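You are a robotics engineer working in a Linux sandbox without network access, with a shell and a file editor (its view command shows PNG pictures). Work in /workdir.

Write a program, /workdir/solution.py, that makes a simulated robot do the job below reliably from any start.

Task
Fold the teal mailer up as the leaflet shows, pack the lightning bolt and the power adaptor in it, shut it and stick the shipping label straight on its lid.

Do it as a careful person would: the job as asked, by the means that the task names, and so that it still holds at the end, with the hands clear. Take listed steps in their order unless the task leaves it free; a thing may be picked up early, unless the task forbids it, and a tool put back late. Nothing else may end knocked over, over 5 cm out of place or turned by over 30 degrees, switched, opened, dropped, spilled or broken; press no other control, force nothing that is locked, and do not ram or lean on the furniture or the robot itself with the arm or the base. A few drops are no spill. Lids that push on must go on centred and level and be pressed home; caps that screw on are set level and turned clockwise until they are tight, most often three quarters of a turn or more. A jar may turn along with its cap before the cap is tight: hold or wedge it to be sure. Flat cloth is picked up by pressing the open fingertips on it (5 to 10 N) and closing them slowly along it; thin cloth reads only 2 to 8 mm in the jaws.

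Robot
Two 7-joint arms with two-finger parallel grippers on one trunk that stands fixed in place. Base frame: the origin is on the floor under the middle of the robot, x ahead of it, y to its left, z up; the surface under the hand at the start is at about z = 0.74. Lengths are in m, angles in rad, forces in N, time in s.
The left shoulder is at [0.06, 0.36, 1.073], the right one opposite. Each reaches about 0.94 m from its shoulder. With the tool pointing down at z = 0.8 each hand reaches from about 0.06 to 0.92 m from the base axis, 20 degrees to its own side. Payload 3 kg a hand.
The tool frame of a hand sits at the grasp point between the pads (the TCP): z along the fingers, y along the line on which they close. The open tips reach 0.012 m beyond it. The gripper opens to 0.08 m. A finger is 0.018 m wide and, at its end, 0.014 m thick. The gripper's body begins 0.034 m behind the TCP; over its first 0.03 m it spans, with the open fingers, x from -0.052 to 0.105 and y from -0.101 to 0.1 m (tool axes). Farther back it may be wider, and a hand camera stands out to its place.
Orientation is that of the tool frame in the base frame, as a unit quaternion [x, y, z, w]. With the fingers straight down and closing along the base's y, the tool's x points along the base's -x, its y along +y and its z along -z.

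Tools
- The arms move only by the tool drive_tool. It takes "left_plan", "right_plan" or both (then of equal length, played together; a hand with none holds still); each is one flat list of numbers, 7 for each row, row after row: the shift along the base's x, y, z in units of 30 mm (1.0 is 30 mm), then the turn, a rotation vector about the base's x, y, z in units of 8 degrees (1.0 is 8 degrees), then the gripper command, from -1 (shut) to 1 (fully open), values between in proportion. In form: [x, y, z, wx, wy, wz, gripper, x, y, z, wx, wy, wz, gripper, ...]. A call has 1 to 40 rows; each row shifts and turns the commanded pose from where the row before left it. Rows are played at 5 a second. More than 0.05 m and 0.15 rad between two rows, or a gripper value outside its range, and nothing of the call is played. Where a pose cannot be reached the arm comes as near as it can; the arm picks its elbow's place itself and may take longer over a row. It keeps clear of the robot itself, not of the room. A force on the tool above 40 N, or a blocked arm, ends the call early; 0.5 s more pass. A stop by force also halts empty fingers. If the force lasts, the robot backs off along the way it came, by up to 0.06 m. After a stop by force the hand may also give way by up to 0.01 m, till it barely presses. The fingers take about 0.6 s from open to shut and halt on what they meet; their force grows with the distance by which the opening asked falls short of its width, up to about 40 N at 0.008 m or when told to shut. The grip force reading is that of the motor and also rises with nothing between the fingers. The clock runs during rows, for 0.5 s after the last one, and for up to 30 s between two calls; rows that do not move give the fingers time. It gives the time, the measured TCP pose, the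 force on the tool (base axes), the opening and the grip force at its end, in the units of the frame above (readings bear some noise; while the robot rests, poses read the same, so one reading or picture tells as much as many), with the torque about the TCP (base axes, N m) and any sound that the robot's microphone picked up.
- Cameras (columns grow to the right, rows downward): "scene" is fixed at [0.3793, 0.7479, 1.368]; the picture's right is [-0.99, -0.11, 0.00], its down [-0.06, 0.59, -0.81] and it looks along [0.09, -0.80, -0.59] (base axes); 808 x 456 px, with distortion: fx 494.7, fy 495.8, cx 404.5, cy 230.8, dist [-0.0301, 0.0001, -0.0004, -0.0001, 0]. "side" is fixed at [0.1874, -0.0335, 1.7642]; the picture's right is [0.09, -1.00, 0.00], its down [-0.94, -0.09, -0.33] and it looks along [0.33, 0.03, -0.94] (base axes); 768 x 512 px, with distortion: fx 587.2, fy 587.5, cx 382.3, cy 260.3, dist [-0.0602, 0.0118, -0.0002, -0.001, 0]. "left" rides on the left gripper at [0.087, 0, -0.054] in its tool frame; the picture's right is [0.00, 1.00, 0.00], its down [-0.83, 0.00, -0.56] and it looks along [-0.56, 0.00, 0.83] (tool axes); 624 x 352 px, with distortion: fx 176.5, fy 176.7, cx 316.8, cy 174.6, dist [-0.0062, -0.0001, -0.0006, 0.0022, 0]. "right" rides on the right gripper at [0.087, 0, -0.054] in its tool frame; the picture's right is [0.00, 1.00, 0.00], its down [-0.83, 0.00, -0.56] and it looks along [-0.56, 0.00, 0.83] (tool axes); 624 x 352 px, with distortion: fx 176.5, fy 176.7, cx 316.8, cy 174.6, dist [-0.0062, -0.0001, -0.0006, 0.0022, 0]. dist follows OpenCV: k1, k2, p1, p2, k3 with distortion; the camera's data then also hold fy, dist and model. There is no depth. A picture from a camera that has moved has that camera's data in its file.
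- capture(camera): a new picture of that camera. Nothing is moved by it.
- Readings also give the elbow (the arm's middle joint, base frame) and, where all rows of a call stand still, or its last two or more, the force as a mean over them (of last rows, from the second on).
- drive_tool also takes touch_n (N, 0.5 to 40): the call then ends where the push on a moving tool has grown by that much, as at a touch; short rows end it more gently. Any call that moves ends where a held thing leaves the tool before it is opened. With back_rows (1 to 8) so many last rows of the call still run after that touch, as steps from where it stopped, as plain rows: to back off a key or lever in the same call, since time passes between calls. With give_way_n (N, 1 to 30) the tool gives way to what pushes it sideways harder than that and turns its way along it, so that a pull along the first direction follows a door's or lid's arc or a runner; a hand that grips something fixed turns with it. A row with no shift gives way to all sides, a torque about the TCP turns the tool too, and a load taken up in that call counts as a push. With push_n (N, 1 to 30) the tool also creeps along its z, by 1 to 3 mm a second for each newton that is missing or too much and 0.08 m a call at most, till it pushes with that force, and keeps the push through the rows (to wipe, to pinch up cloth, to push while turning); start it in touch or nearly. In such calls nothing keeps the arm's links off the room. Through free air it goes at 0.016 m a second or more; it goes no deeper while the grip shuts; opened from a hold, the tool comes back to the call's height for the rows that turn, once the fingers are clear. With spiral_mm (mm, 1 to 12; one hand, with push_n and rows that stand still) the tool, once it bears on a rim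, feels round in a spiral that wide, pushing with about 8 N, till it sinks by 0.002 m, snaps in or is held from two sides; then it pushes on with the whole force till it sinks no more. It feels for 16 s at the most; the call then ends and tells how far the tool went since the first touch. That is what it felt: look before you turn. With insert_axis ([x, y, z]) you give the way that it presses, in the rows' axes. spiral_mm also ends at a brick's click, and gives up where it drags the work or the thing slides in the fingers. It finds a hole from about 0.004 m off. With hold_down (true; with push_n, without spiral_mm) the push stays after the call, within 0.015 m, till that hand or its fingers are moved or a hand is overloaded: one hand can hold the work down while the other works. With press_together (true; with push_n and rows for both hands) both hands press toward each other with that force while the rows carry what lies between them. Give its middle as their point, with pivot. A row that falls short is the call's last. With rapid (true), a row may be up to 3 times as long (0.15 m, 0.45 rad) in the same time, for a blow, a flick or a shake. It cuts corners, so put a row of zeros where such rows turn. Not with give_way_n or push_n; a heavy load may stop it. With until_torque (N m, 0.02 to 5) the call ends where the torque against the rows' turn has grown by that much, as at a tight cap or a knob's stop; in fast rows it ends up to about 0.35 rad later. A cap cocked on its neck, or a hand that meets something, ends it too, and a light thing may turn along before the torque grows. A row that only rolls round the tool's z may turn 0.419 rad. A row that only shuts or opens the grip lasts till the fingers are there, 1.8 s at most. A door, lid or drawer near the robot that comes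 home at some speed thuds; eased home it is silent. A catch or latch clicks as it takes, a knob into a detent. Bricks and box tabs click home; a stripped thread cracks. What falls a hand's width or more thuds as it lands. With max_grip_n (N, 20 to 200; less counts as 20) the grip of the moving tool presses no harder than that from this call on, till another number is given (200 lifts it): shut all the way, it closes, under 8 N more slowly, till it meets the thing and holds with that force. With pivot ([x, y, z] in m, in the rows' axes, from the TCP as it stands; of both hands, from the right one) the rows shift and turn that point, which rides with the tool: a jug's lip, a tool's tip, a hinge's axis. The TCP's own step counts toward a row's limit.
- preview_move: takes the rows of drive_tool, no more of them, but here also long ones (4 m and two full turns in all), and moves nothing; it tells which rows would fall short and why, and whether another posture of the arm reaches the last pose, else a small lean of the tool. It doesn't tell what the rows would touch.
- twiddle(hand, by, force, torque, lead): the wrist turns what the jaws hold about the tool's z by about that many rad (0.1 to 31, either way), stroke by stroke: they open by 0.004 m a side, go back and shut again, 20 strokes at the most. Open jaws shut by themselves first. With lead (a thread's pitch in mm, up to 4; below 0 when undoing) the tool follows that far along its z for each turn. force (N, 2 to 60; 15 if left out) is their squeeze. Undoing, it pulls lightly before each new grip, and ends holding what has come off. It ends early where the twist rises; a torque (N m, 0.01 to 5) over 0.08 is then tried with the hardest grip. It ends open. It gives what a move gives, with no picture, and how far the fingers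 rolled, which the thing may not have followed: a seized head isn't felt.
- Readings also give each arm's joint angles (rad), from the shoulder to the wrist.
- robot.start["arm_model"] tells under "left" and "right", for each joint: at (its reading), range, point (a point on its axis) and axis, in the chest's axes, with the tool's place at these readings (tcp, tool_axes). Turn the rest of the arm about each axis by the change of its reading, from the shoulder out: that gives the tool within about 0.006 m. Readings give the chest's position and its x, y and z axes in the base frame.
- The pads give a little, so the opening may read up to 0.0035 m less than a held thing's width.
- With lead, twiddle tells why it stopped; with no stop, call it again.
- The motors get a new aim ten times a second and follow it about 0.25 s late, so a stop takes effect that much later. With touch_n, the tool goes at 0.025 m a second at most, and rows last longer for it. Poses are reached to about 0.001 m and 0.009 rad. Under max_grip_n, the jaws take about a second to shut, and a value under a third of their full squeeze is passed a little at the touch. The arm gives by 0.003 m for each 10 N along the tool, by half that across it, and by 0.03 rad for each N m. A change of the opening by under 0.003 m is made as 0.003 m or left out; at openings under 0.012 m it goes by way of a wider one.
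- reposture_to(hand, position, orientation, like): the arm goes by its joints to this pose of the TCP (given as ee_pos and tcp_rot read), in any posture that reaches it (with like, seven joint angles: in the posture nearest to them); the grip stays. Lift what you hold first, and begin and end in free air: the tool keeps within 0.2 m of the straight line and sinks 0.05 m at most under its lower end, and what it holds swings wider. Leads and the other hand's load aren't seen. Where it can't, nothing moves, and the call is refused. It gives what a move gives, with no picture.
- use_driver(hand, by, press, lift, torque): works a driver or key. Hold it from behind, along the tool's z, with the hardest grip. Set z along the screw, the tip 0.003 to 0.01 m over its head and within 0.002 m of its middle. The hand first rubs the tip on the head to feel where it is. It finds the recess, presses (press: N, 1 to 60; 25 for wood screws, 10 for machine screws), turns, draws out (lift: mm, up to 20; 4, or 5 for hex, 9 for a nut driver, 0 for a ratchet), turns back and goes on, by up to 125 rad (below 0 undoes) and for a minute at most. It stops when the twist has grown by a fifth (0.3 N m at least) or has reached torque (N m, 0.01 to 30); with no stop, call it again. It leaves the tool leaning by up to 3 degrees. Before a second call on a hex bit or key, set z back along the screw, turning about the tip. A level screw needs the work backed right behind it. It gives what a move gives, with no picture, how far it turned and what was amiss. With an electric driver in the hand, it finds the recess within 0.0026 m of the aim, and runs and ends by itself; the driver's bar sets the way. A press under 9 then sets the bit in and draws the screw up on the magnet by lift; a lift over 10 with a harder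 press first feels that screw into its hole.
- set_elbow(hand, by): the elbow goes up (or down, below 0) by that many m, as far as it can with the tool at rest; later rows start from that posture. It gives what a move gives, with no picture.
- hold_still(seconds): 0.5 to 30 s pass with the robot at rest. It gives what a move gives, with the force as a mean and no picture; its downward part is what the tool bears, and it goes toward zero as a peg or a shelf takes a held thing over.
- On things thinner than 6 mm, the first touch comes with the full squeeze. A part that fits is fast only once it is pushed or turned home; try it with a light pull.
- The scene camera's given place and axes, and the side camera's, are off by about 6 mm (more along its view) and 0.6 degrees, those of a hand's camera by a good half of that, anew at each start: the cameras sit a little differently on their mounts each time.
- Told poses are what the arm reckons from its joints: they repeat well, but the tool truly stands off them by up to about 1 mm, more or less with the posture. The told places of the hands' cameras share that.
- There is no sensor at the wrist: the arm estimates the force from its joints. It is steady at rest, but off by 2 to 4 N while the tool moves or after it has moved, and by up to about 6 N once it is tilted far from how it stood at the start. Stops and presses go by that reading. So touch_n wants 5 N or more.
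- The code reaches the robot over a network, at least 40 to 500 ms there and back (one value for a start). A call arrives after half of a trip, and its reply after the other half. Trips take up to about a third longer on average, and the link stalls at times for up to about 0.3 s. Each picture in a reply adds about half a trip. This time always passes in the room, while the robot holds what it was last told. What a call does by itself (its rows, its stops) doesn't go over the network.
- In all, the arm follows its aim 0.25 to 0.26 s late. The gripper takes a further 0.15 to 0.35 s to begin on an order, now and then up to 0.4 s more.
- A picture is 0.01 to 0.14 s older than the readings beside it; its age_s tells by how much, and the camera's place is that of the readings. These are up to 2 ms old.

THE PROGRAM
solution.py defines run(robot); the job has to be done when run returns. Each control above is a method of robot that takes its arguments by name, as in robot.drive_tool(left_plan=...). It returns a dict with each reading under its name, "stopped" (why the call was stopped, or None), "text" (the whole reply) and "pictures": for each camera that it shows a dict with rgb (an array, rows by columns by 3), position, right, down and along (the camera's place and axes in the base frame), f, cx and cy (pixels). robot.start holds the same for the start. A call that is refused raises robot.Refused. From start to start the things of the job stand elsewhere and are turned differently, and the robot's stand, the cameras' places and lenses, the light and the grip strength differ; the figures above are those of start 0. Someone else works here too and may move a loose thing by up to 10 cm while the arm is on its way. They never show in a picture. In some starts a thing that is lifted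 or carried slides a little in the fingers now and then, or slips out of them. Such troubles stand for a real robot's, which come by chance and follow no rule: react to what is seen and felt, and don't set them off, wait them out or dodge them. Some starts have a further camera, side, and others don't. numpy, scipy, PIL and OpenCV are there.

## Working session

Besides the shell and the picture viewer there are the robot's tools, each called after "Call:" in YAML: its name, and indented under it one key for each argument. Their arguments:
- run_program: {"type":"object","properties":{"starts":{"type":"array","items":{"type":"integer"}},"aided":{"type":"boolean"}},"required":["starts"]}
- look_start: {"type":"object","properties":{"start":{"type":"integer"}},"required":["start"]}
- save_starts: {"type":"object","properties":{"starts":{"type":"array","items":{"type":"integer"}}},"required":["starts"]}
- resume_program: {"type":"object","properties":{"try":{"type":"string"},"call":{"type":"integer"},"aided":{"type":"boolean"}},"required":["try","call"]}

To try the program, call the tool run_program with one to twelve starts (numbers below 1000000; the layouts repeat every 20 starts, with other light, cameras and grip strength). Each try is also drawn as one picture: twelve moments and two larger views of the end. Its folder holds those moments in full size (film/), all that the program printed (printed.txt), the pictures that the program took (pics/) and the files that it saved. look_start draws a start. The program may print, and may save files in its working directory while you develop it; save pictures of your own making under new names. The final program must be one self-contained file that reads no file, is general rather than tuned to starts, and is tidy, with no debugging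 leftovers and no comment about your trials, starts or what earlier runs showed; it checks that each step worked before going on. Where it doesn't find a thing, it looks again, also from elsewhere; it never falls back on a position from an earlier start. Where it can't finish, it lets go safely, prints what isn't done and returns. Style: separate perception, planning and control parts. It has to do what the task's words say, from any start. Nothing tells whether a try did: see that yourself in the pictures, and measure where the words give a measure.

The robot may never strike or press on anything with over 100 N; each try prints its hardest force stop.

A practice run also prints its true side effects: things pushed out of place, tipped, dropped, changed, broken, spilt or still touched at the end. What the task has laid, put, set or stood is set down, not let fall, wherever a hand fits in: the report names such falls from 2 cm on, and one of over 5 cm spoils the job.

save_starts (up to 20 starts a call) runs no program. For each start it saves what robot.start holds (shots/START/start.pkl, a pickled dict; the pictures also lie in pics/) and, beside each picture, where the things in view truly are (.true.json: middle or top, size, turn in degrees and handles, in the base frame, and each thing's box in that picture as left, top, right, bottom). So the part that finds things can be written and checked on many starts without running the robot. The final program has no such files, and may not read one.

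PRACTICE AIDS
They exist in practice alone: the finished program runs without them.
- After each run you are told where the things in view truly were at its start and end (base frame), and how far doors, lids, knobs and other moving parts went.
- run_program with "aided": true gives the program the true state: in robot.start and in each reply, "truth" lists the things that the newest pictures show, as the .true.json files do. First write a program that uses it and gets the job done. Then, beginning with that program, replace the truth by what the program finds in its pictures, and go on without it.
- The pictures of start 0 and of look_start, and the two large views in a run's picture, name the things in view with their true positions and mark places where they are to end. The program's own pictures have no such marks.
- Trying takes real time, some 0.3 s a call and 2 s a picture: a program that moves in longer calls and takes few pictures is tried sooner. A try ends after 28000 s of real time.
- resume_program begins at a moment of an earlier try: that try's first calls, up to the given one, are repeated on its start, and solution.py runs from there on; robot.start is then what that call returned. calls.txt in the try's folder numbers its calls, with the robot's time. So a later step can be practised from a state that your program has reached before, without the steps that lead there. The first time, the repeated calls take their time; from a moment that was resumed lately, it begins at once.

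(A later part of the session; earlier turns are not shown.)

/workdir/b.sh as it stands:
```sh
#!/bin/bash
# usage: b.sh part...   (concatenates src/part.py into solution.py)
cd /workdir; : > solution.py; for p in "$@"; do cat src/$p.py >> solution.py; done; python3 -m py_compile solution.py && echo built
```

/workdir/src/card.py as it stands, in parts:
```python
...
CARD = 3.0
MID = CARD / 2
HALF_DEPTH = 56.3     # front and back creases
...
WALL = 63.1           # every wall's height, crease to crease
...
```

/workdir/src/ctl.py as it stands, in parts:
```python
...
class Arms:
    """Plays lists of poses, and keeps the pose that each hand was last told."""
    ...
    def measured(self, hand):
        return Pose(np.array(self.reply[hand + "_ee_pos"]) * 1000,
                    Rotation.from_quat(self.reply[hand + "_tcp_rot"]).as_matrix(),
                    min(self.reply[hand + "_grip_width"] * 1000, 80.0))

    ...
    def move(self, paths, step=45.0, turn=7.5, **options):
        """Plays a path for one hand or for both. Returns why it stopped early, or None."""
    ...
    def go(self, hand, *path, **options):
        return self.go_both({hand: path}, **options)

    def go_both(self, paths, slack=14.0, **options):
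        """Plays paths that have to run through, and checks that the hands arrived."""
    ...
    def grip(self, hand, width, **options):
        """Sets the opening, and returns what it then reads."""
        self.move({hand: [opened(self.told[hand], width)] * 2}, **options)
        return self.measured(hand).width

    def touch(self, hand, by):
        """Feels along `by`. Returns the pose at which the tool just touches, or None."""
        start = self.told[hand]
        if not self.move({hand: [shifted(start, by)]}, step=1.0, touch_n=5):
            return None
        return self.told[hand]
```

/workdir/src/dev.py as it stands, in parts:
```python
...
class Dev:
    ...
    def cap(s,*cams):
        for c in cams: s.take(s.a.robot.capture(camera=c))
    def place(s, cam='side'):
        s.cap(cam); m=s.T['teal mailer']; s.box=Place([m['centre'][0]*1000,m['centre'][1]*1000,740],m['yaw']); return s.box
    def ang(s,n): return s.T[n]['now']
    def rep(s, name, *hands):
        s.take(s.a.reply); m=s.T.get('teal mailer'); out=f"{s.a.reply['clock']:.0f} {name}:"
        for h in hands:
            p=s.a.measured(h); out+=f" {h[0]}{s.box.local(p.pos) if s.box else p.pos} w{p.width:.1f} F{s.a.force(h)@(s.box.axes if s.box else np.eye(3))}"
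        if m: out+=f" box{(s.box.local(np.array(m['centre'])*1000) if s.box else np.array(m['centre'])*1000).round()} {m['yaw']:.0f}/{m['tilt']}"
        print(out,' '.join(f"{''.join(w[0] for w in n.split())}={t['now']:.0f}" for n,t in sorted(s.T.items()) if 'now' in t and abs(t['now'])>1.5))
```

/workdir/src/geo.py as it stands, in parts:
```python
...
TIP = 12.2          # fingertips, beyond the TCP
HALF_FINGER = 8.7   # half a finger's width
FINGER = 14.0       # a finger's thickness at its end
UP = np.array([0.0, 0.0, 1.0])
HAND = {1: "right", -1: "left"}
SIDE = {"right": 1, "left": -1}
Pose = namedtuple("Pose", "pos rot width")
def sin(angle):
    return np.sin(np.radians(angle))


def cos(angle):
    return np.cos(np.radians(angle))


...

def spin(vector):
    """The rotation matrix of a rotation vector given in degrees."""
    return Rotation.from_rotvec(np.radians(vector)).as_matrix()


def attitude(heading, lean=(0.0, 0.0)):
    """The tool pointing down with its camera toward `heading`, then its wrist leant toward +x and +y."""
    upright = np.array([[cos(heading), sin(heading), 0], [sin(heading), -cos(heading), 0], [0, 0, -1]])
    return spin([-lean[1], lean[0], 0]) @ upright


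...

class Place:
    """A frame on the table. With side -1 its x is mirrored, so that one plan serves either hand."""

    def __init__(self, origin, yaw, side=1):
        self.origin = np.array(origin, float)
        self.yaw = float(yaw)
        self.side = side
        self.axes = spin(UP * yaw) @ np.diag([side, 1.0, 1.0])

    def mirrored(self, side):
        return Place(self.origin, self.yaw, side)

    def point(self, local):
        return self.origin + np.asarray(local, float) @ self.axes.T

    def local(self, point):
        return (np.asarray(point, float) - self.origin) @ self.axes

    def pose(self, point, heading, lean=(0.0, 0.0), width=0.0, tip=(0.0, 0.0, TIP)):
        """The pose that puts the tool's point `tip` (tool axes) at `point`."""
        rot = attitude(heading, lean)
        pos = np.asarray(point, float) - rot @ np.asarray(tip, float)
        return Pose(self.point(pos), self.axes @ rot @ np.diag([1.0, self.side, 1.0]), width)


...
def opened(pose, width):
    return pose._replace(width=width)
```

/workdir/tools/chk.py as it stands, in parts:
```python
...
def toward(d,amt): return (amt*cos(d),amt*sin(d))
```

```bash
cd /workdir && cat src/ctl.py src/dev.py src/x1.py && cat tools/chk.py && ls src/old
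```

```text
# ======================================================================================
# Control: the arms
# ======================================================================================

class Trouble(Exception):
    """A step did not go as planned."""


class Arms:
    """Plays lists of poses, and keeps the pose that each hand was last told."""

    HEADING_MIDDLE = {"left": 125.0, "right": -125.0}   # the middle of each wrist's roll

    def __init__(self, robot):
        self.robot = robot
        self.reply = robot.start
        self.told = {hand: self.measured(hand) for hand in SIDE}
        for hand in SIDE:
            if self.told[hand].width < 6:
                self.told[hand] = opened(self.told[hand], 0.0)

    def measured(self, hand):
        return Pose(np.array(self.reply[hand + "_ee_pos"]) * 1000,
                    Rotation.from_quat(self.reply[hand + "_tcp_rot"]).as_matrix(),
                    min(self.reply[hand + "_grip_width"] * 1000, 80.0))

    def force(self, hand):
        return np.array(self.reply[hand + "_contact_force"])

    def between(self, hand, start, end, step, turn):
        """Poses from start to end, rolling the wrist the way that its range allows."""
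        (h0, lean0), (h1, lean1) = heading_and_lean(start.rot), heading_and_lean(end.rot)
        h0, h1 = wrap(h0, self.HEADING_MIDDLE[hand]), wrap(h1, self.HEADING_MIDDLE[hand])
        if abs(wrap(h1 - h0)) < 20:
            h1 = h0 + wrap(h1 - h0)
        angle = np.hypot(h1 - h0, np.linalg.norm(lean1 - lean0))
        count = max(1, int(np.ceil(max(np.linalg.norm(end.pos - start.pos) / step, angle / turn) - 1e-6)))
        return [Pose(start.pos + (end.pos - start.pos) * t,
                     attitude(h0 + (h1 - h0) * t, lean0 + (lean1 - lean0) * t),
                     start.width + (end.width - start.width) * t)
                for t in np.arange(1, count + 1) / count]

    def track(self, hand, path, step, turn):
        """One pose a row. A number in the path sets the step length from there on."""
        poses = [self.told[hand]]
        for item in path:
            if isinstance(item, Pose):
                poses += self.between(hand, poses[-1], item, step, turn)
            else:
                step = item
        return poses

    @staticmethod
    def rows(poses):
        rows = []
        for a, b in zip(poses, poses[1:]):
            turn = np.degrees(Rotation.from_matrix(b.rot @ a.rot.T).as_rotvec())
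            rows += [*(b.pos - a.pos) / 30, *turn / 8, np.clip(b.width / 40 - 1, -1, 1)]
        return [float(value) for value in rows]

    def move(self, paths, step=45.0, turn=7.5, **options):
        """Plays a path for one hand or for both. Returns why it stopped early, or None."""
        tracks = {hand: self.track(hand, path, step, turn) for hand, path in paths.items()}
        count = max(len(track) for track in tracks.values())
        for track in tracks.values():
            track += [track[-1]] * (count - len(track))
        for first in range(0, count - 1, 40):
            parts = {hand: track[first:first + 41] for hand, track in tracks.items()}
            self.reply = self.robot.drive_tool(**{hand + "_plan": self.rows(part) for hand, part in parts.items()},
                                               **options)
            stopped = self.reply["stopped"]
            for hand, part in parts.items():
                self.told[hand] = opened(self.measured(hand), part[-1].width) if stopped else part[-1]
            if stopped:
                return stopped
        return None

    def go(self, hand, *path, **options):
        return self.go_both({hand: path}, **options)

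    def go_both(self, paths, slack=14.0, **options):
        """Plays paths that have to run through, and checks that the hands arrived."""
        stopped = self.move(paths, **options)
        if stopped:
            raise Trouble("a move was stopped: " + str(stopped)[:120])
        for hand in paths:
            there, told = self.measured(hand), self.told[hand]
            askew = np.degrees(Rotation.from_matrix(there.rot @ told.rot.T).magnitude())
            if np.linalg.norm(there.pos - told.pos) > slack or askew > 6:
                self.told[hand] = opened(there, told.width)
                raise Trouble(f"the {hand} hand fell short of its pose")

    def grip(self, hand, width, **options):
        """Sets the opening, and returns what it then reads."""
        self.move({hand: [opened(self.told[hand], width)] * 2}, **options)
        return self.measured(hand).width

    def touch(self, hand, by):
        """Feels along `by`. Returns the pose at which the tool just touches, or None."""
        start = self.told[hand]
        if not self.move({hand: [shifted(start, by)]}, step=1.0, touch_n=5):
            return None
        return self.told[hand]


np.set_printoptions(precision=1, suppress=True, linewidth=200)
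class Dev:
    def __init__(s, arms): s.a=arms; s.T={}; s.box=None; s.take(arms.reply)
    def take(s, r):
        if 'truth' in r: s.T={t['name'].replace('teal mailer ',''):t for t in r['truth']}
    def cap(s,*cams):
        for c in cams: s.take(s.a.robot.capture(camera=c))
    def place(s, cam='side'):
        s.cap(cam); m=s.T['teal mailer']; s.box=Place([m['centre'][0]*1000,m['centre'][1]*1000,740],m['yaw']); return s.box
    def ang(s,n): return s.T[n]['now']
    def rep(s, name, *hands):
        s.take(s.a.reply); m=s.T.get('teal mailer'); out=f"{s.a.reply['clock']:.0f} {name}:"
        for h in hands:
            p=s.a.measured(h); out+=f" {h[0]}{s.box.local(p.pos) if s.box else p.pos} w{p.width:.1f} F{s.a.force(h)@(s.box.axes if s.box else np.eye(3))}"
        if m: out+=f" box{(s.box.local(np.array(m['centre'])*1000) if s.box else np.array(m['centre'])*1000).round()} {m['yaw']:.0f}/{m['tilt']}"
        print(out,' '.join(f"{''.join(w[0] for w in n.split())}={t['now']:.0f}" for n,t in sorted(s.T.items()) if 'now' in t and abs(t['now'])>1.5))

def jaws(F, x, y, z, lean, width, true_width=None):
    w = width if true_width is None else true_width
    return F.pose((x,y,z),0,(0,lean),width,tip=(0,-(w/2+FINGER),TIP))
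def run(robot):
    a=Arms(robot); d=Dev(a); B=d.place(); h='left'; F=B.mirrored(-1); x=35
    a.go_both({'right':[Pose(np.array([450,-350,1000.]),attitude(-120),80)],
       h:[jaws(F,x,-33,150,-2,80),jaws(F,x,-33,6,-2,80)]})
    d.cap(h); d.rep('above',h)
    z=3-8
    a.go(h,jaws(F,x,-33,z,-2,80),step=1); d.rep('pressed',h)
    a.go(h,*[jaws(F,x,-33-(80-w)/2,z,-2,w) for w in (77,74,71,68,65,65)]); d.rep('closed',h)
    for l,w in((6,62),(14,59),(22,59),(28,56),(35,53)):
        a.go(h,opened(a.told[h],w),jaws(F,x,-39-(65-w)*.6,z,l,w,w+3),turn=2); d.rep(l,h)
    d.cap(h)
    a.go(h,opened(a.told[h],80),jaws(F,x,-39,8,35,80),step=3); d.rep('rel',h)
    if d.ang('front wall')<14: return
    a.go(h,jaws(F,x,-30,8,0,80),jaws(F,x,-27,5,1,80)); d.rep('down',h)
    a.go(h,jaws(F,x,-27,z,1,80),step=1); d.rep('pressed',h)
    for l,w in((2,74),(10,68),(18,59),(24,47),(28,35),(30,23),(30,14)):
        a.go(h,jaws(F,x,-27,z,l,w,w+2),turn=2,step=1.5); d.rep(l,h)
    d.cap(h,'scene')
import sys,numpy as np,cv2
from scipy.spatial import cKDTree
exec(open('/workdir/src/geo.py').read()); exec(open('/workdir/src/card.py').read())
def boxpts(lo,hi,s=5):
    g=[np.linspace(a,b,max(2,int(np.ceil((b-a)/s))+1)) for a,b in zip(lo,hi)]
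    P=np.stack(np.meshgrid(*g,indexing='ij'),-1).reshape(-1,3)
    return P[((P==lo)|(P==hi)).any(1)]
def handparts(w):
    f=np.vstack([boxpts((-8.7,w/2,-5),(8.7,w/2+14,12.2),3),boxpts((-10.5,w/2+1,-34),(10.5,w/2+24,-8),4)]); 
    t=np.radians(np.arange(0,360,10)); cyl=np.array([[45*np.cos(a),45*np.sin(a),z] for a in t for z in np.arange(-105,-290,-8)])
    return {'finger':np.vstack([f,f*[1,-1,1]]),'body':np.vstack([boxpts((-20,-101,-50),(20,101,-34)),boxpts((-32,-101,-100),(32,101,-55))]),
      'block':boxpts((-52,-18,-80),(-30,18,-44)),'cam':np.vstack([boxpts((75,-18,-84),(110,18,-47)),boxpts((30,-8,-84),(75,8,-68))]),
      'link':np.vstack([cyl,boxpts((-25,-90,-155),(25,90,-115),8)])}
def cloud(p): return {k:v@p.rot.T+p.pos for k,v in handparts(p.width).items()}
def panel_dist(P,name,placed):
    rot,sh=placed[name]; Q=(P-sh)@rot; poly=np.array(PANELS[name].outline,float)
    a=poly; b=np.roll(poly,-1,0); e=b-a; q=Q[:,None,:2]-a
    t=np.clip((q*e).sum(-1)/(e*e).sum(-1),0,1); d=np.linalg.norm(q-t[...,None]*e,axis=-1).min(1)
    y=Q[:,1:2]; x=Q[:,0:1]
    with np.errstate(all='ignore'): ins=(((a[:,1]>y)!=(b[:,1]>y))&(x<a[:,0]+(y-a[:,1])*e[:,0]/e[:,1])).sum(1)%2==1
    d[ins]=0
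    return np.hypot(d,Q[:,2]-MID)-MID
def check(label,poses,angles,lim=12,shift=(0,0,0)):
    placed={k:(r,s+np.array(shift)) for k,(r,s) in fold(angles).items()}; C=[cloud(p) for p in poses]; out=[]
    for i,c in enumerate(C):
        for k,P in c.items():
            if P[:,2].min()<lim and k!='finger': out.append(f'{i}{k}/table {P[:,2].min():.0f}')
            for n in PANELS:
                d=panel_dist(P,n,placed).min()
                if d<(lim if k!='finger' else 4): out.append(f'{i}{k}/{n} {d:.0f}')
    if len(C)==2:
        best=min((cKDTree(P).query(Q)[0].min(),k,l) for k,P in C[0].items() for l,Q in C[1].items())
        out.append(f'HH {best[1]}-{best[2]} {best[0]:.0f}')
    print(label,'; '.join(out))
def draw(views,path='/workdir/view/m.png',cols=3,az=-60,el=25,sc=1.0):
    ims=[]
    for poses,angles in views:
        row=[]
        for A,E in ((az,el),):
            r=np.array([-sin(A),cos(A),0]); f=-np.array([cos(A)*cos(E),sin(A)*cos(E),sin(E)]); u=np.cross(r,f)
            im=np.full((420,520,3),255,np.uint8); pr=lambda P:np.stack([260+sc*P@r,330-sc*P@u],-1).astype(np.int32)
            for n,(rot,sh) in fold(angles).items():
                P=np.array([[x,y,MID] for x,y in PANELS[n].outline])@rot.T+sh; cv2.polylines(im,[pr(P)],True,(130,130,0),2)
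            for p,col in zip(poses,((0,0,220),(220,0,0))):
                for P in cloud(p).values():
                    for q in pr(P): 
                        if 0<=q[0]<520 and 0<=q[1]<420: im[q[1],q[0]]=col
            ims.append(im)
    while len(ims)%cols: ims.append(ims[0]*0)
    cv2.imwrite(path,np.vstack([np.hstack(ims[i:i+cols]) for i in range(0,len(ims),cols)]))
O=Place([0,0,0],0); M=O.mirrored(-1)
def toward(d,amt): return (amt*cos(d),amt*sin(d))
base0.py
e1.py
e2.py
e3.py
e4.py
e5.py
e6.py
e7.py
e8.py
```

```bash
cd /workdir && cat src/old/e4.py src/old/e5.py; cat src/old/e8.py | head -60; cat shots/16/pics/*side*.true.json | head -c 2500; ls shots/16 shots/16/pics
```

```text
def run(robot):
    b=Bot(robot); b.cap('side'); B=Blank(b.truth()); print(B.o,np.degrees(B.yaw))
    RL=tool([0,0,-1],B.d(-1,0,0))
    R=tool([0,0,-1],B.d(0,-1,0))
    h='right'
    b.go(h,[(B.p(150,-125,200),R,0)])
    b.go('left',[(B.p(-100,110,200),RL,0)])
    RL=rot(B.d(1,0,0),-15)@tool([0,0,-1],B.d(0,1,0))
    b.go('left',[(B.p(30,100,150),RL,0),(B.p(30,100,20),RL,0)])
    b.go('left',[(B.p(30,100,20),RL,0)]*3,push_n=22,hold_down=True); print(b.pose('left')[0],b.F('left'))
    c=(-8.7,0,12.2)
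    def pt(y,z): return (at(B.p(30,y,z),R,c),R,0)
    def rep(n): 
        p,Q=b.pose(h); print(n,B.loc(p+Q@np.array(c)/1000).round(1),b.F(h),B.loc(b.pose('left')[0]).round(1),b.F('left'),b.angles())
    b.go(h,[pt(-124,150),pt(-124,3)])
    b.go(h,[pt(-124,-2)],step=0.001,touch_n=5)
    z0=B.loc(b.pose(h)[0])[2]-12.2; print('z0',z0)
    b.go(h,[pt(-121,z0+0.5)],step=0.002)
    b.cap('right'); rep('down')
    def arc(a0,a1):
        p,Q=b.pose(h); q=B.loc(p+Q@np.array(c)/1000)
        v=np.array([q[1]+56.3,q[2]-1.5]); L=np.linalg.norm(v); a=np.arctan2(v[1],-v[0])
        pts=[pt(-56.3-L*np.cos(a+t),1.5+L*np.sin(a+t)) for t in np.radians(np.linspace(0,a1-a0,6))]
        m=np.radians((a0+a1)/2)
        b.go(h,pts,push_n=7,insert_axis=[float(x) for x in B.d(0,np.cos(m),-np.sin(m))]); rep(a1)
    arc(0,0)
    for a in range(0,90,15): arc(a,a+15)
    b.cap('right')
    p,_=b.pose(h); b.go(h,[(p+[0,0,0.03],R,0)]); rep('rel')
    for i in range(3): b.wait(3); rep('wait')
    b.cap('right'); b.cap('scene')
def run(robot):
    b=Bot(robot); b.grip={'left':-1,'right':-1}; h='right'
    p,R=b.pose(h); b.go(h,[(p+[0,-0.1,0.1],R,0)])
    p,RL=b.pose('left'); b.go('left',[(p+[0,0,0.03],RL,0)])
    b.cap('side'); b.cap('right'); B=blank_from(b.truth()); print(B.o,np.degrees(B.yaw))
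    RL=rot(B.d(1,0,0),-35)@tool([0,0,-1],B.d(0,1,0))
    b.go('left',[(B.p(0,45,60),RL,0),(B.p(0,45,19),RL,0)])
    b.go('left',[(B.p(0,45,19),RL,0)]*3,push_n=15,hold_down=True,insert_axis=[0,0,-1]); print(b.pose('left')[0],b.F('left'))
    R=tool([0,0,-1],B.d(0,-1,0))
    c=(-8.7,0,12.2)
    def pt(y,z): return (at(B.p(30,y,z),R,c),R,0)
    def rep(n): 
        p,Q=b.pose(h); print(n,B.loc(p+Q@np.array(c)/1000).round(1),b.F(h),b.F('left'),b.angles())
    b.go(h,[pt(-130,100),pt(-130,10)]); b.cap('right')
    def arc(L,a): return pt(-56.3-L*np.cos(np.radians(a)),1.5+L*np.sin(np.radians(a)))
    b.go(h,[pt(-116,10),pt(-111,18),pt(-103,26),pt(-92,33)],step=0.004); rep('a')
    for a in (60,90,110,130,150,170):
        if a<=90: b.go(h,[arc(50,a-20),arc(50,a-2)],step=0.01); rep(a); b.wait(1); rep(a); b.go(h,[pt(-120,25)],step=0.01)
        else:
            b.go(h,[arc(50,x) for x in range(40,a-1,10)]+[arc(50,a-2)],step=0.01); rep(a); b.wait(1); rep(a)
            b.go(h,[arc(50,x) for x in range(a-10,30,-10)],step=0.01)
        rep('   rel'); b.wait(2); rep('   rel')
    b.wait(10); rep('late')
def run(robot):
    b=Bot(robot); h='right'
    b.shift(h,[-20,-100,120]); b.shift('left',[0,0,100])
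    b.shift(h,[0,-120,0])
    b.cap('left'); b.cap('right'); B=blank_from(b.truth()); print(B.o,np.degrees(B.yaw),b.angles())
    def rep(n): print(n,B.loc(b.pose(h)[0]).round(1),b.F(h),b.F('left'),b.last['left_grip_width'],b.angles())
    a=b.truth()['front wall']['now']
    R0=tool([0,0,-1],B.d(-1,0,0))
    def wall(a,r,w): 
        return (B.p(-50,-56.3-r*np.cos(np.radians(a)),1.5+r*np.sin(np.radians(a))),rot(B.d(1,0,0),90-a)@R0,w)
    b.go('left',[wall(a,130,0.04),wall(a,50,0.04)]); b.cap('left')
    b.go('left',[wall(a,50,0)]*3); rep('pinched')
    b.go('left',[wall(x,48,0) for x in np.linspace(a,90,5)],step=0.005); rep('upright')
    R=tool([0,0,-1],B.d(1,0,0))
    def ear(a,r=42,z=42,side=1):
        t=np.radians(a); return (B.p(90+r*np.cos(t)+side*15*np.sin(t),-56.3+r*np.sin(t)-side*15*np.cos(t),z),R,0)
    def E(): return b.truth().get('right front ear',{}).get('now')
    b.go(h,[ear(-15,z=150),ear(-15)]); b.cap('right'); rep('at ear')
    b.go(h,[ear(x) for x in range(0,101,20)],step=0.012); rep('ear 100')
    b.go(h,[ear(x) for x in range(80,19,-20)],step=0.012); rep('rel')
    b.go(h,[ear(20,z=100),ear(90,z=100,side=-1),ear(90,side=-1)]); b.cap('right'); rep('behind')
    for tgt in (20,0,-20,-50,-80):
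        b.go(h,[ear(x,side=-1) for x in np.linspace(tgt+40,tgt,4)],step=0.008); rep(tgt)
        if np.linalg.norm(b.F(h))>12: break
        b.go(h,[ear(x,side=-1) for x in np.linspace(tgt+20,max(tgt+60,30),3)],step=0.015); rep('   rel')
    b.shift(h,[0,0,150]); rep('end')
    b.shift('left',[0,0,80],step=0.01); b.cap('scene'); b.cap('side'); rep('lifted'); print(b.truth().get('tuck flap'))
{"time_s": 0.0, "things": [{"name": "teal mailer", "centre": [0.423, 0.002, 0.741], "size": [0.186, 0.113, 0.003], "yaw": -82.0, "tilt": 0, "foot_top_z": [0.74, 0.743], "box": [320, 270, 440, 365]}, {"name": "lightning bolt", "centre": [0.537, 0.267, 0.748], "size": [0.12, 0.05, 0.017], "yaw": -145.0, "tilt": 0, "foot_top_z": [0.74, 0.757], "box": [275, 173, 302, 230]}, {"name": "teal mailer inside", "top": [0.427, 0.002, 0.743], "size": [0.142, 0.086], "yaw": -82.0}, {"name": "power adaptor", "centre": [0.549, 0.404, 0.751], "size": [0.066, 0.038, 0.022], "yaw": 160.0, "tilt": 0, "foot_top_z": [0.74, 0.762], "box": [211, 146, 250, 182]}, {"name": "shipping label", "centre": [0.602, -0.355, 0.815], "size": [0.06, 0.09, 0.0], "yaw": -65.0, "tilt": 0, "foot_top_z": [0.814, 0.816], "box": [600, 287, 638, 329]}, {"name": "label feeder", "centre": [0.637, -0.339, 0.777], "size": [0.12, 0.118, 0.075], "yaw": -65.0, "tilt": 0, "foot_top_z": [0.74, 0.815], "box": [582, 270, 654, 330]}, {"name": "teal mailer left lid wing", "centre": [0.582, 0.13, 0.741], "handles": [[0.59, 0.154, 0.741]], "moves": "turns", "axis": [0.99, 0.14, 0.0], "pivot": [0.583, 0.106, 0.741], "now": 0.0, "shut_open": [90.0, 0.0], "box": [345, 195, 382, 242]}, {"name": "teal mailer right back ear", "centre": [0.525, -0.1, 0.741], "handles": [[0.523, -0.12, 0.741]], "moves": "turns", "axis": [-0.99, -0.14, 0.0], "pivot":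 [0.523, -0.075, 0.741], "now": 0.0, "shut_open": [90.0, 0.0], "box": [439, 275, 475, 313]}, {"name": "teal mailer right inner wall", "centre": [0.45, -0.191, 0.741], "handles": [[0.453, -0.214, 0.741]], "moves": "turns", "axis": [-0.99, -0.14, 0.0], "pivot": [0.445, -0.16, 0.741], "now": 0.0, "shut_open": [90.0, 0.0], "box": [458, 322, 510, 390]}, {"name": "teal mailer right wall top", "centre": [0.445, -0.157, 0.741], "moves": "turns", "axis": [-0.99, -0.14, 0.0], "pivot": [0.444, -0.153, 0.741], "now": 0.0, "shut_open": [90.0, 0.0], "box": [454, 320, 477, 378]}, {"name": "teal mailer left back ear", "centre": [0.493, 0.127, 0.741], "handles": [[0.487, 0.146, 0.741]], "moves": "turns", "axis": [0.99, 0.14, 0.0], "pivot": [0.499, 0.103, 0.741], "now": 0.0, "shut_open": [90.0, 0.0], "box": [321, 238, 358, 270]}, {"name": "teal mailer right lid wing", "centre": [0.611, -0.079, 0.741], "handles": [[0.625, -0.1, 0.741]], "moves": "turns", "axis": [-0.99, -0.14, 0.0], "pivot": [0.605, -0.056, 0.741], "now": 0.0, "shut_open": [90.0, 0.0], "box": [447, 225, 488, 273]}, {"name": "teal shots/16:
pics
start.pkl

shots/16/pics:
000_left.json
000_left.png
000_left.true.json
000_right.json
000_right.png
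000_right.true.json
000_scene.json
000_scene.png
000_scene.true.json
000_side.json
000_side.png
000_side.true.json
```

View /workdir/start0/pics/000_scene.png

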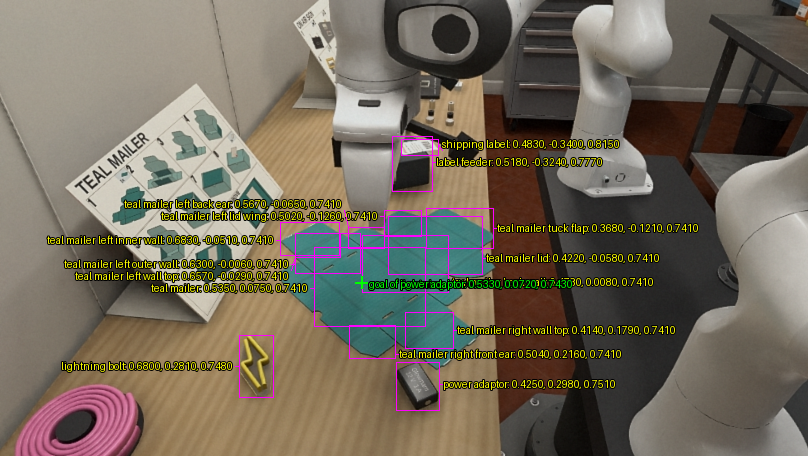

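View /workdir/start0/pics/000_side.png

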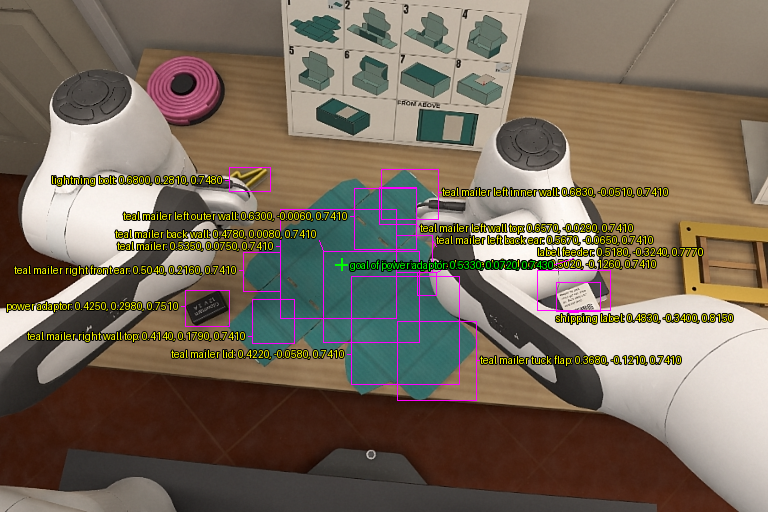

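```bash
cd /workdir && python3 - <<'E'
s=open('src/geo.py').read()
s=s.replace('''def spin(vector):''','''def toward(heading, amount=1.0):
    return np.array([cos(heading), sin(heading)]) * amount


def spin(vector):''')
s=s.replace('''class Place:''','''def corner(heading, lean, direction, width=0.0):
    """The corner of the fingertips (tool axes) that stands out farthest in a direction."""
    signs = np.sign(np.round(np.asarray(direction, float) @ attitude(heading, lean), 6))
    return np.array([signs[0] * HALF_FINGER, signs[1] * (width / 2 + FINGER), TIP])


class Place:''')
open('src/geo.py','w').write(s)
s=open('src/ctl.py').read()
s=s.replace('''                self.told[hand] = opened(self.measured(hand), part[-1].width) if stopped else part[-1]
''','''                self.told[hand] = part[-1]
                if stopped or "push_n" in options:
                    self.settle(hand)
''')
s=s.replace('''    def between(self''','''    def settle(self, hand):
        """Takes the measured pose for the told one, after a call that chose its own way."""
        self.told[hand] = opened(self.measured(hand), self.told[hand].width)

    def between(self''')
open('src/ctl.py','w').write(s)
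s=open('tools/chk.py').read()
s=s.replace("def toward(d,amt): return (amt*cos(d),amt*sin(d))\n","")
open('tools/chk.py','w').write(s)
E
cat > src/s0.py <<'E'

PRESS = 7.5   # a hand told this far into the table presses with about 18 N


def raise_front(arms, box, side, d):
    lifter, holder = HAND[side], HAND[-side]
    frame = box.mirrored(side)
    lean = toward(120, 25)

    def hold(z):
        return frame.pose((-25, 36, z), 120, lean, 40, corner(120, lean, -UP))

    nail = corner(-60, (0, 0), (0, 1, 0))

    def lift(y, z):
        return frame.pose((28, y, z), -60, tip=nail)

    edge = -HALF_DEPTH - WALL
    arms.go_both({holder: [hold(120), hold(8)], lifter: [lift(edge - 8, 120), lift(edge - 8, 5)]})
    arms.go(holder, hold(CARD - PRESS), step=1)
    table = arms.touch(lifter, -9 * UP)
    floor = frame.local(table.pos)[2] - TIP
    d.rep(f'table {floor:.1f}', lifter, holder)
    arms.go(lifter, lift(edge - 8, floor + 0.7), lift(edge - 3, floor + 0.7), step=2)
    for first, last in ((0, 0), (0, 15), (15, 30), (30, 45)):
        pose = arms.measured(lifter)
        y, z = (frame.local(pose.pos) + attitude(-60) @ nail)[1:] - (-HALF_DEPTH, MID)
        radius, angle = np.hypot(y, z), np.degrees(np.arctan2(z, -y))
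        arc = [lift(-HALF_DEPTH - radius * cos(angle + t), MID + radius * sin(angle + t))
               for t in np.linspace(0, last - first, 6)[1:]]
        middle = (first + last) / 2
        arms.move({lifter: arc}, push_n=7, insert_axis=[float(v) for v in frame.axes @ (0, cos(middle), -sin(middle))])
        d.rep(last, lifter)
    arms.go(lifter, lift(-85, 40), lift(-58, 38), lift(-36, 38), step=4)
    d.rep('over', lifter, holder)
    arms.go(lifter, lift(-90, 45), step=10)
    arms.go_both({lifter: [lift(-90, 140)], holder: [hold(10), hold(140)]})
    for hand in SIDE:
        arms.settle(hand)
    d.rep('free', lifter, holder)


def wall_pinch(frame, x, angle, width, radius=42.0, lift=0.0):
    """The jaws astride the front wall, which stands at `angle`."""
    point = (x, -HALF_DEPTH - radius * cos(angle), MID + radius * sin(angle) + lift)
    return frame.pose(point, 0, (0, angle - 90), width, tip=(0, 0, 0))


def park(hand):
    return Pose(np.array([380.0, -SIDE[hand] * 330.0, 1000.0]), attitude(-SIDE[hand] * 90), 0.0)
E
cat > src/x2.py <<'E'

def run(robot):
    a=Arms(robot); d=Dev(a); B=d.place()
    raise_front(a,B,1,d)
    a.go('left',park('left')); B=d.place(); d.rep('seen')
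    w=d.ang('front wall'); h='right'
    a.go(h,wall_pinch(B,60,w,40,130),wall_pinch(B,60,w,40)); d.cap(h)
    print(a.grip(h,0)); d.rep('pinched',h)
    a.go(h,wall_pinch(B,60,w,0,lift=15),wall_pinch(B,60,50,0,lift=50),step=8,turn=4); d.rep('lifted',h)
    G=Place([410,0,740],-90)
    a.go(h,wall_pinch(G,60,50,0,lift=50),step=15,turn=4); d.box=G; d.cap('scene'); d.rep('carried',h)
    print(d.T['tuck flap'], d.T['left lid wing'])
E
./b.sh geo card ctl dev s0 x2
```

```text
built
```

Call:
run_program:
  starts: [16]
  aided: true

```text
start 16: the program crashed; ended at 13 s after 4 calls; force stops 0; side effects: order box is still touched; picture: runs/012_start16/film.png
truly, at the start (base frame, m): teal mailer middle [0.423, 0.002, 0.741], turned -82.0 degrees; lightning bolt middle [0.537, 0.267, 0.748], turned -145.0 degrees; teal mailer inside top [0.427, 0.002, 0.743], turned -82.0 degrees; power adaptor middle [0.549, 0.404, 0.751], turned 160.0 degrees; shipping label middle [0.602, -0.355, 0.815], turned -65.0 degrees; label feeder middle [0.637, -0.339, 0.777], turned -65.0 degrees; teal mailer left lid wing middle [0.582, 0.13, 0.741], turned to 0.0 degrees (shut 90.0, open 0.0); teal mailer right back ear middle [0.525, -0.1, 0.741], turned to 0.0 degrees (shut 90.0, open 0.0); teal mailer right inner wall middle [0.45, -0.191, 0.741], turned to 0.0 degrees (shut 90.0, open 0.0); teal mailer right wall top middle [0.445, -0.157, 0.741], turned to 0.0 degrees (shut 90.0, open 0.0); teal mailer left back ear middle [0.493, 0.127, 0.741], turned to 0.0 degrees (shut 90.0, open 0.0); teal mailer right lid wing middle [0.611, -0.079, 0.741], turned to 0.0 degrees (shut 90.0, open 0.0); teal mailer right outer wall middle [0.44, -0.122, 0.741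], turned to -0.0 degrees (shut 90.0, open 0.0); teal mailer left inner wall middle [0.397, 0.194, 0.741], turned to 0.0 degrees (shut 90.0, open 0.0); pink neon reel middle [0.875, 0.38, 0.758], turned 12.0 degrees; teal mailer left wall top middle [0.401, 0.16, 0.741], turned to 0.0 degrees (shut 90.0, open 0.0)
truly, at the end (base frame, m): teal mailer middle [0.423, 0.002, 0.741], turned -82.0 degrees; lightning bolt middle [0.537, 0.267, 0.748], turned -145.0 degrees; teal mailer inside top [0.427, 0.002, 0.743], turned -82.0 degrees; power adaptor middle [0.549, 0.404, 0.751], turned 160.0 degrees; shipping label middle [0.602, -0.355, 0.815], turned -65.0 degrees; teal mailer front wall middle [0.336, -0.01, 0.742], turned to -0.0 degrees (shut 90.0, open 0.0); teal mailer back wall middle [0.511, 0.014, 0.741], turned to 0.0 degrees (shut 90.0, open 0.0); teal mailer left back ear middle [0.494, 0.127, 0.741], turned to 0.0 degrees (shut 90.0, open 0.0); teal mailer left outer wall middle [0.406, 0.125, 0.741], turned to 0.0 degrees (shut 90.0, open 0.0); teal mailer right front ear middle [0.353, -0.124, 0.742], turned to -0.0 degrees (shut 90.0, open 0.0); teal mailer left wall top middle [0.402, 0.16, 0.742], turned to -0.0 degrees (shut 90.0, open 0.0); teal mailer lid middle [0.596, 0.025, 0.742], turned to -0.0 degrees (shut 90.0, open 0.0); teal mailer left front ear middle [0.322, 0.104, 0.742], turned to 0.0 degrees (shut 90.0, open 0.0); teal mailer right back ear middle [0.525, -0.101, 0.742], turned to 0.0 degrees (shut 90.0, open 0.0); teal mailer right outer wall middle [0.44, -0.122, 0.742], turned to 0.0 degrees (shut 90.0, open 0.0); teal mailer left lid wing middle [0.582, 0.13, 0.742], turned to 0.0 degrees (shut 90.0, open 0.0)
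truly, parts that move: teal mailer left lid wing turns from 90 (shut) to 0 (open) degrees: 0 at the start, 0 to 0 on the way, 0 at the end; teal mailer right back ear turns from 90 (shut) to 0 (open) degrees: 0 at the start, 0 to 0 on the way, 0 at the end; teal mailer right inner wall turns from 90 (shut) to 0 (open) degrees: 0 at the start, 0 to 0 on the way, 0 at the end; teal mailer right wall top turns from 90 (shut) to 0 (open) degrees: 0 at the start, 0 to 0 on the way, 0 at the end; teal mailer left back ear turns from 90 (shut) to 0 (open) degrees: 0 at the start, 0 to 0 on the way, 0 at the end; teal mailer right lid wing turns from 90 (shut) to 0 (open) degrees: 0 at the start, 0 to 0 on the way, 0 at the end; teal mailer right outer wall turns from 90 (shut) to 0 (open) degrees: -0 at the start, -0 to -0 on the way, 0 at the end; teal mailer left inner wall turns from 90 (shut) to 0 (open) degrees: 0 at the start, 0 to 0 on the way, 0 at the end
Traceback (most recent call last):
  File "solution.py", line 342, in run
    raise_front(a,B,1,d)
    ~~~~~~~~~~~^^^^^^^^^
  File "solution.py", line 310, in raise_front
    floor = frame.local(table.pos)[2] - TIP
                        ^^^^^^^^^
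AttributeError: 'NoneType' object has no attribute 'pos'
```

```bash
cd /workdir && cat runs/012_start16/calls.txt | cut -c1-400; ls runs/012_start16 runs/012_start16/film; grep -n "touch" runs/00[6-7]*/calls.txt | cut -c1-400 | head -5
```

```text
1 0.3 s capture
2 6.2 s drive_tool
3 9.8 s drive_tool
4 12.6 s drive_tool
runs/012_start16:
calls.txt
film
film.png
pics
printed.txt
solution.py

runs/012_start16/film:
00_0s.png
01_0s.png
02_6s.png
03_6s.png
04_6s.png
05_6s.png
06_13s.png
07_13s.png
08_13s.png
09_13s.png
10_13s.png
11_13s.png
```

View /workdir/runs/012_start16/film.png

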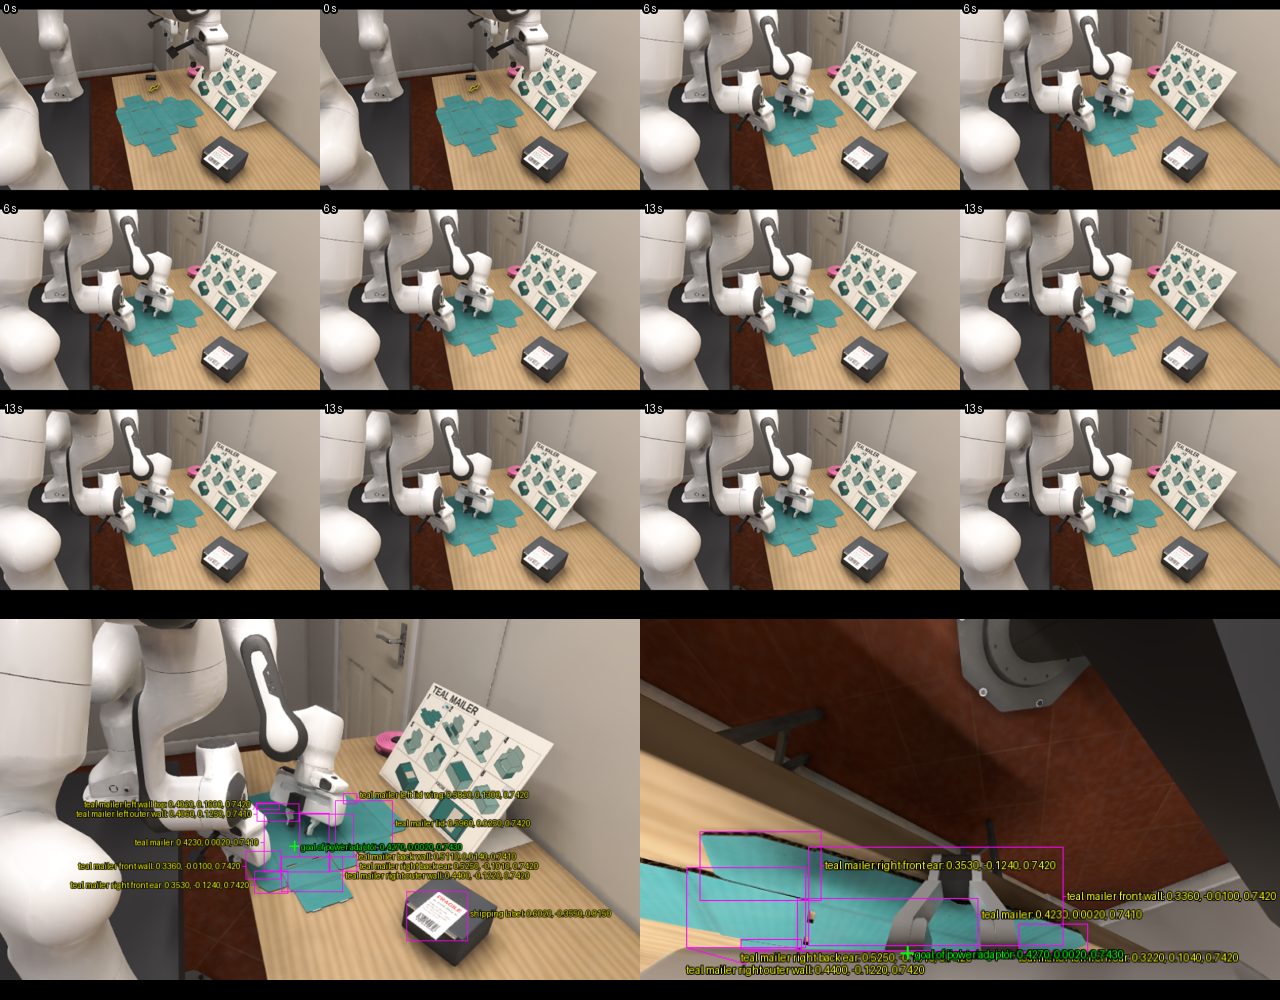

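```bash
cd /workdir && python3 - <<'E'
s=open('src/s0.py').read()
a=s.index("    arms.go_both({holder: [hold(120), hold(8)]"); b=s.index("    for first, last in")
s=s[:a]+'''    arms.go_both({holder: [hold(120), hold(8)], lifter: [lift(-50, 120), lift(-50, 7)]})
    floor = frame.local(arms.touch(lifter, -9 * UP).pos)[2] - TIP - CARD
    d.rep(f'table {floor:.1f}', lifter, holder)
    arms.go_both({lifter: [lift(-50, 12), lift(edge - 8, 12), lift(edge - 8, 6), 1.0, lift(edge - 8, floor + 0.8),
                           lift(edge - 3, floor + 0.8)],
                  holder: [1.0, hold(floor + CARD - PRESS)]})
'''+s[b:]
open('src/s0.py','w').write(s)
E
./b.sh geo card ctl dev s0 x2
```

```text
built
```

Call:
run_program:
  starts: [16]
  aided: true

```text
start 16: the program crashed; ended at 25 s after 9 calls; force stops 0; side effects: order box is still touched; picture: runs/013_start16/film.png
truly, at the start (base frame, m): teal mailer middle [0.423, 0.002, 0.741], turned -82.0 degrees; lightning bolt middle [0.537, 0.267, 0.748], turned -145.0 degrees; teal mailer inside top [0.427, 0.002, 0.743], turned -82.0 degrees; power adaptor middle [0.549, 0.404, 0.751], turned 160.0 degrees; shipping label middle [0.602, -0.355, 0.815], turned -65.0 degrees; label feeder middle [0.637, -0.339, 0.777], turned -65.0 degrees; teal mailer left lid wing middle [0.582, 0.13, 0.741], turned to 0.0 degrees (shut 90.0, open 0.0); teal mailer right back ear middle [0.525, -0.1, 0.741], turned to 0.0 degrees (shut 90.0, open 0.0); teal mailer right inner wall middle [0.45, -0.191, 0.741], turned to 0.0 degrees (shut 90.0, open 0.0); teal mailer right wall top middle [0.445, -0.157, 0.741], turned to 0.0 degrees (shut 90.0, open 0.0); teal mailer left back ear middle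 [0.493, 0.127, 0.741], turned to 0.0 degrees (shut 90.0, open 0.0); teal mailer right lid wing middle [0.611, -0.079, 0.741], turned to 0.0 degrees (shut 90.0, open 0.0); teal mailer right outer wall middle [0.44, -0.122, 0.741], turned to -0.0 degrees (shut 90.0, open 0.0); teal mailer left inner wall middle [0.397, 0.194, 0.741], turned to 0.0 degrees (shut 90.0, open 0.0); pink neon reel middle [0.875, 0.38, 0.758], turned 12.0 degrees; teal mailer left wall top middle [0.401, 0.16, 0.741], turned to 0.0 degrees (shut 90.0, open 0.0)
truly, at the end (base frame, m): teal mailer middle [0.425, 0.001, 0.741], turned -82.0 degrees; lightning bolt middle [0.537, 0.267, 0.748], turned -145.0 degrees; teal mailer inside top [0.429, 0.002, 0.743], turned -82.0 degrees; power adaptor middle [0.549, 0.404, 0.751], turned 160.0 degrees; shipping label middle [0.602, -0.355, 0.815], turned -65.0 degrees; teal mailer front wall middle [0.338, -0.011, 0.742], turned to 0.8 degrees (shut 90.0, open 0.0); teal mailer back wall middle [0.512, 0.014, 0.742], turned to 0.1 degrees (shut 90.0, open 0.0); teal mailer left back ear middle [0.495, 0.127, 0.742], turned to 0.0 degrees (shut 90.0, open 0.0); teal mailer left outer wall middle [0.407, 0.125, 0.742], turned to 0.0 degrees (shut 90.0, open 0.0); teal mailer right front ear middle [0.356, -0.125, 0.742], turned to 0.0 degrees (shut 90.0, open 0.0); teal mailer right outer wall middle [0.443, -0.122, 0.742], turned to 0.0 degrees (shut 90.0, open 0.0); teal mailer left wall top middle [0.402, 0.16, 0.742], turned to -0.0 degrees (shut 90.0, open 0.0); teal mailer left front ear middle [0.323, 0.103, 0.742], turned to 0.0 degrees (shut 90.0, open 0.0); teal mailer lid middle [0.598, 0.026, 0.742], turned to -0.0 degrees (shut 90.0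, open 0.0); teal mailer right back ear middle [0.527, -0.1, 0.742], turned to 0.0 degrees (shut 90.0, open 0.0); teal mailer right wall top middle [0.448, -0.157, 0.742], turned to -0.0 degrees (shut 90.0, open 0.0)
truly, parts that move: teal mailer left lid wing turns from 90 (shut) to 0 (open) degrees: 0 at the start, 0 to 0 on the way, 0 at the end; teal mailer right back ear turns from 90 (shut) to 0 (open) degrees: 0 at the start, 0 to 0 on the way, 0 at the end; teal mailer right inner wall turns from 90 (shut) to 0 (open) degrees: 0 at the start, 0 to 0 on the way, 0 at the end; teal mailer right wall top turns from 90 (shut) to 0 (open) degrees: 0 at the start, 0 to 0 on the way, -0 at the end; teal mailer left back ear turns from 90 (shut) to 0 (open) degrees: 0 at the start, 0 to 0 on the way, 0 at the end; teal mailer right lid wing turns from 90 (shut) to 0 (open) degrees: 0 at the start, 0 to 0 on the way, 0 at the end; teal mailer right outer wall turns from 90 (shut) to 0 (open) degrees: -0 at the start, -0 to -0 on the way, 0 at the end; teal mailer left inner wall turns from 90 (shut) to 0 (open) degrees: 0 at the start, 0 to 0 on the way, 0 at the end
9 table 0.1: r[ 20.2 -64.8  15.3] w0.0 F[ 1.  -0.7  2.5] l[-22.9  32.6  22.2] w39.8 F[1.  1.1 2.8] box[0. 0. 2.] -82/0 
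15 0: r[  20.4 -133.1   12.3] w0.0 F[ 0.8 -6.4  2.3] box[0. 0. 1.] -82/0 
17 15: r[  20.6 -130.2   26.6] w0.0 F[-0.2 -5.7 -2. ] box[1. 1. 2.] -82/0 fw=12
19 30: r[  19.3 -120.7   41.8] w0.0 F[-0.4 -2.2  1.4] box[1. 2. 1.] -82/0 
21 45: r[  20.7 -108.8   51.6] w0.0 F[-0.9 -0.5  0.2] box[1. 2. 1.] -82/0 
Traceback (most recent call last):
  File "solution.py", line 342, in run
    raise_front(a,B,1,d)
    ~~~~~~~~~~~^^^^^^^^^
  File "solution.py", line 322, in raise_front
    arms.go(lifter, lift(-85, 40), lift(-58, 38), lift(-36, 38), step=4)
    ~~~~~~~^^^^^^^^^^^^^^^^^^^^^^^^^^^^^^^^^^^^^^^^^^^^^^^^^^^^^^^^^^^^^
  File "solution.py", line 245, in go
    return self.go_both({hand: path}, **options)
           ~~~~~~~~~~~~^^^^^^^^^^^^^^^^^^^^^^^^^
  File "solution.py", line 257, in go_both
    raise Trouble(f"the {hand} hand fell short of its pose")
<run_path>.Trouble: the right hand fell short of its pose
```

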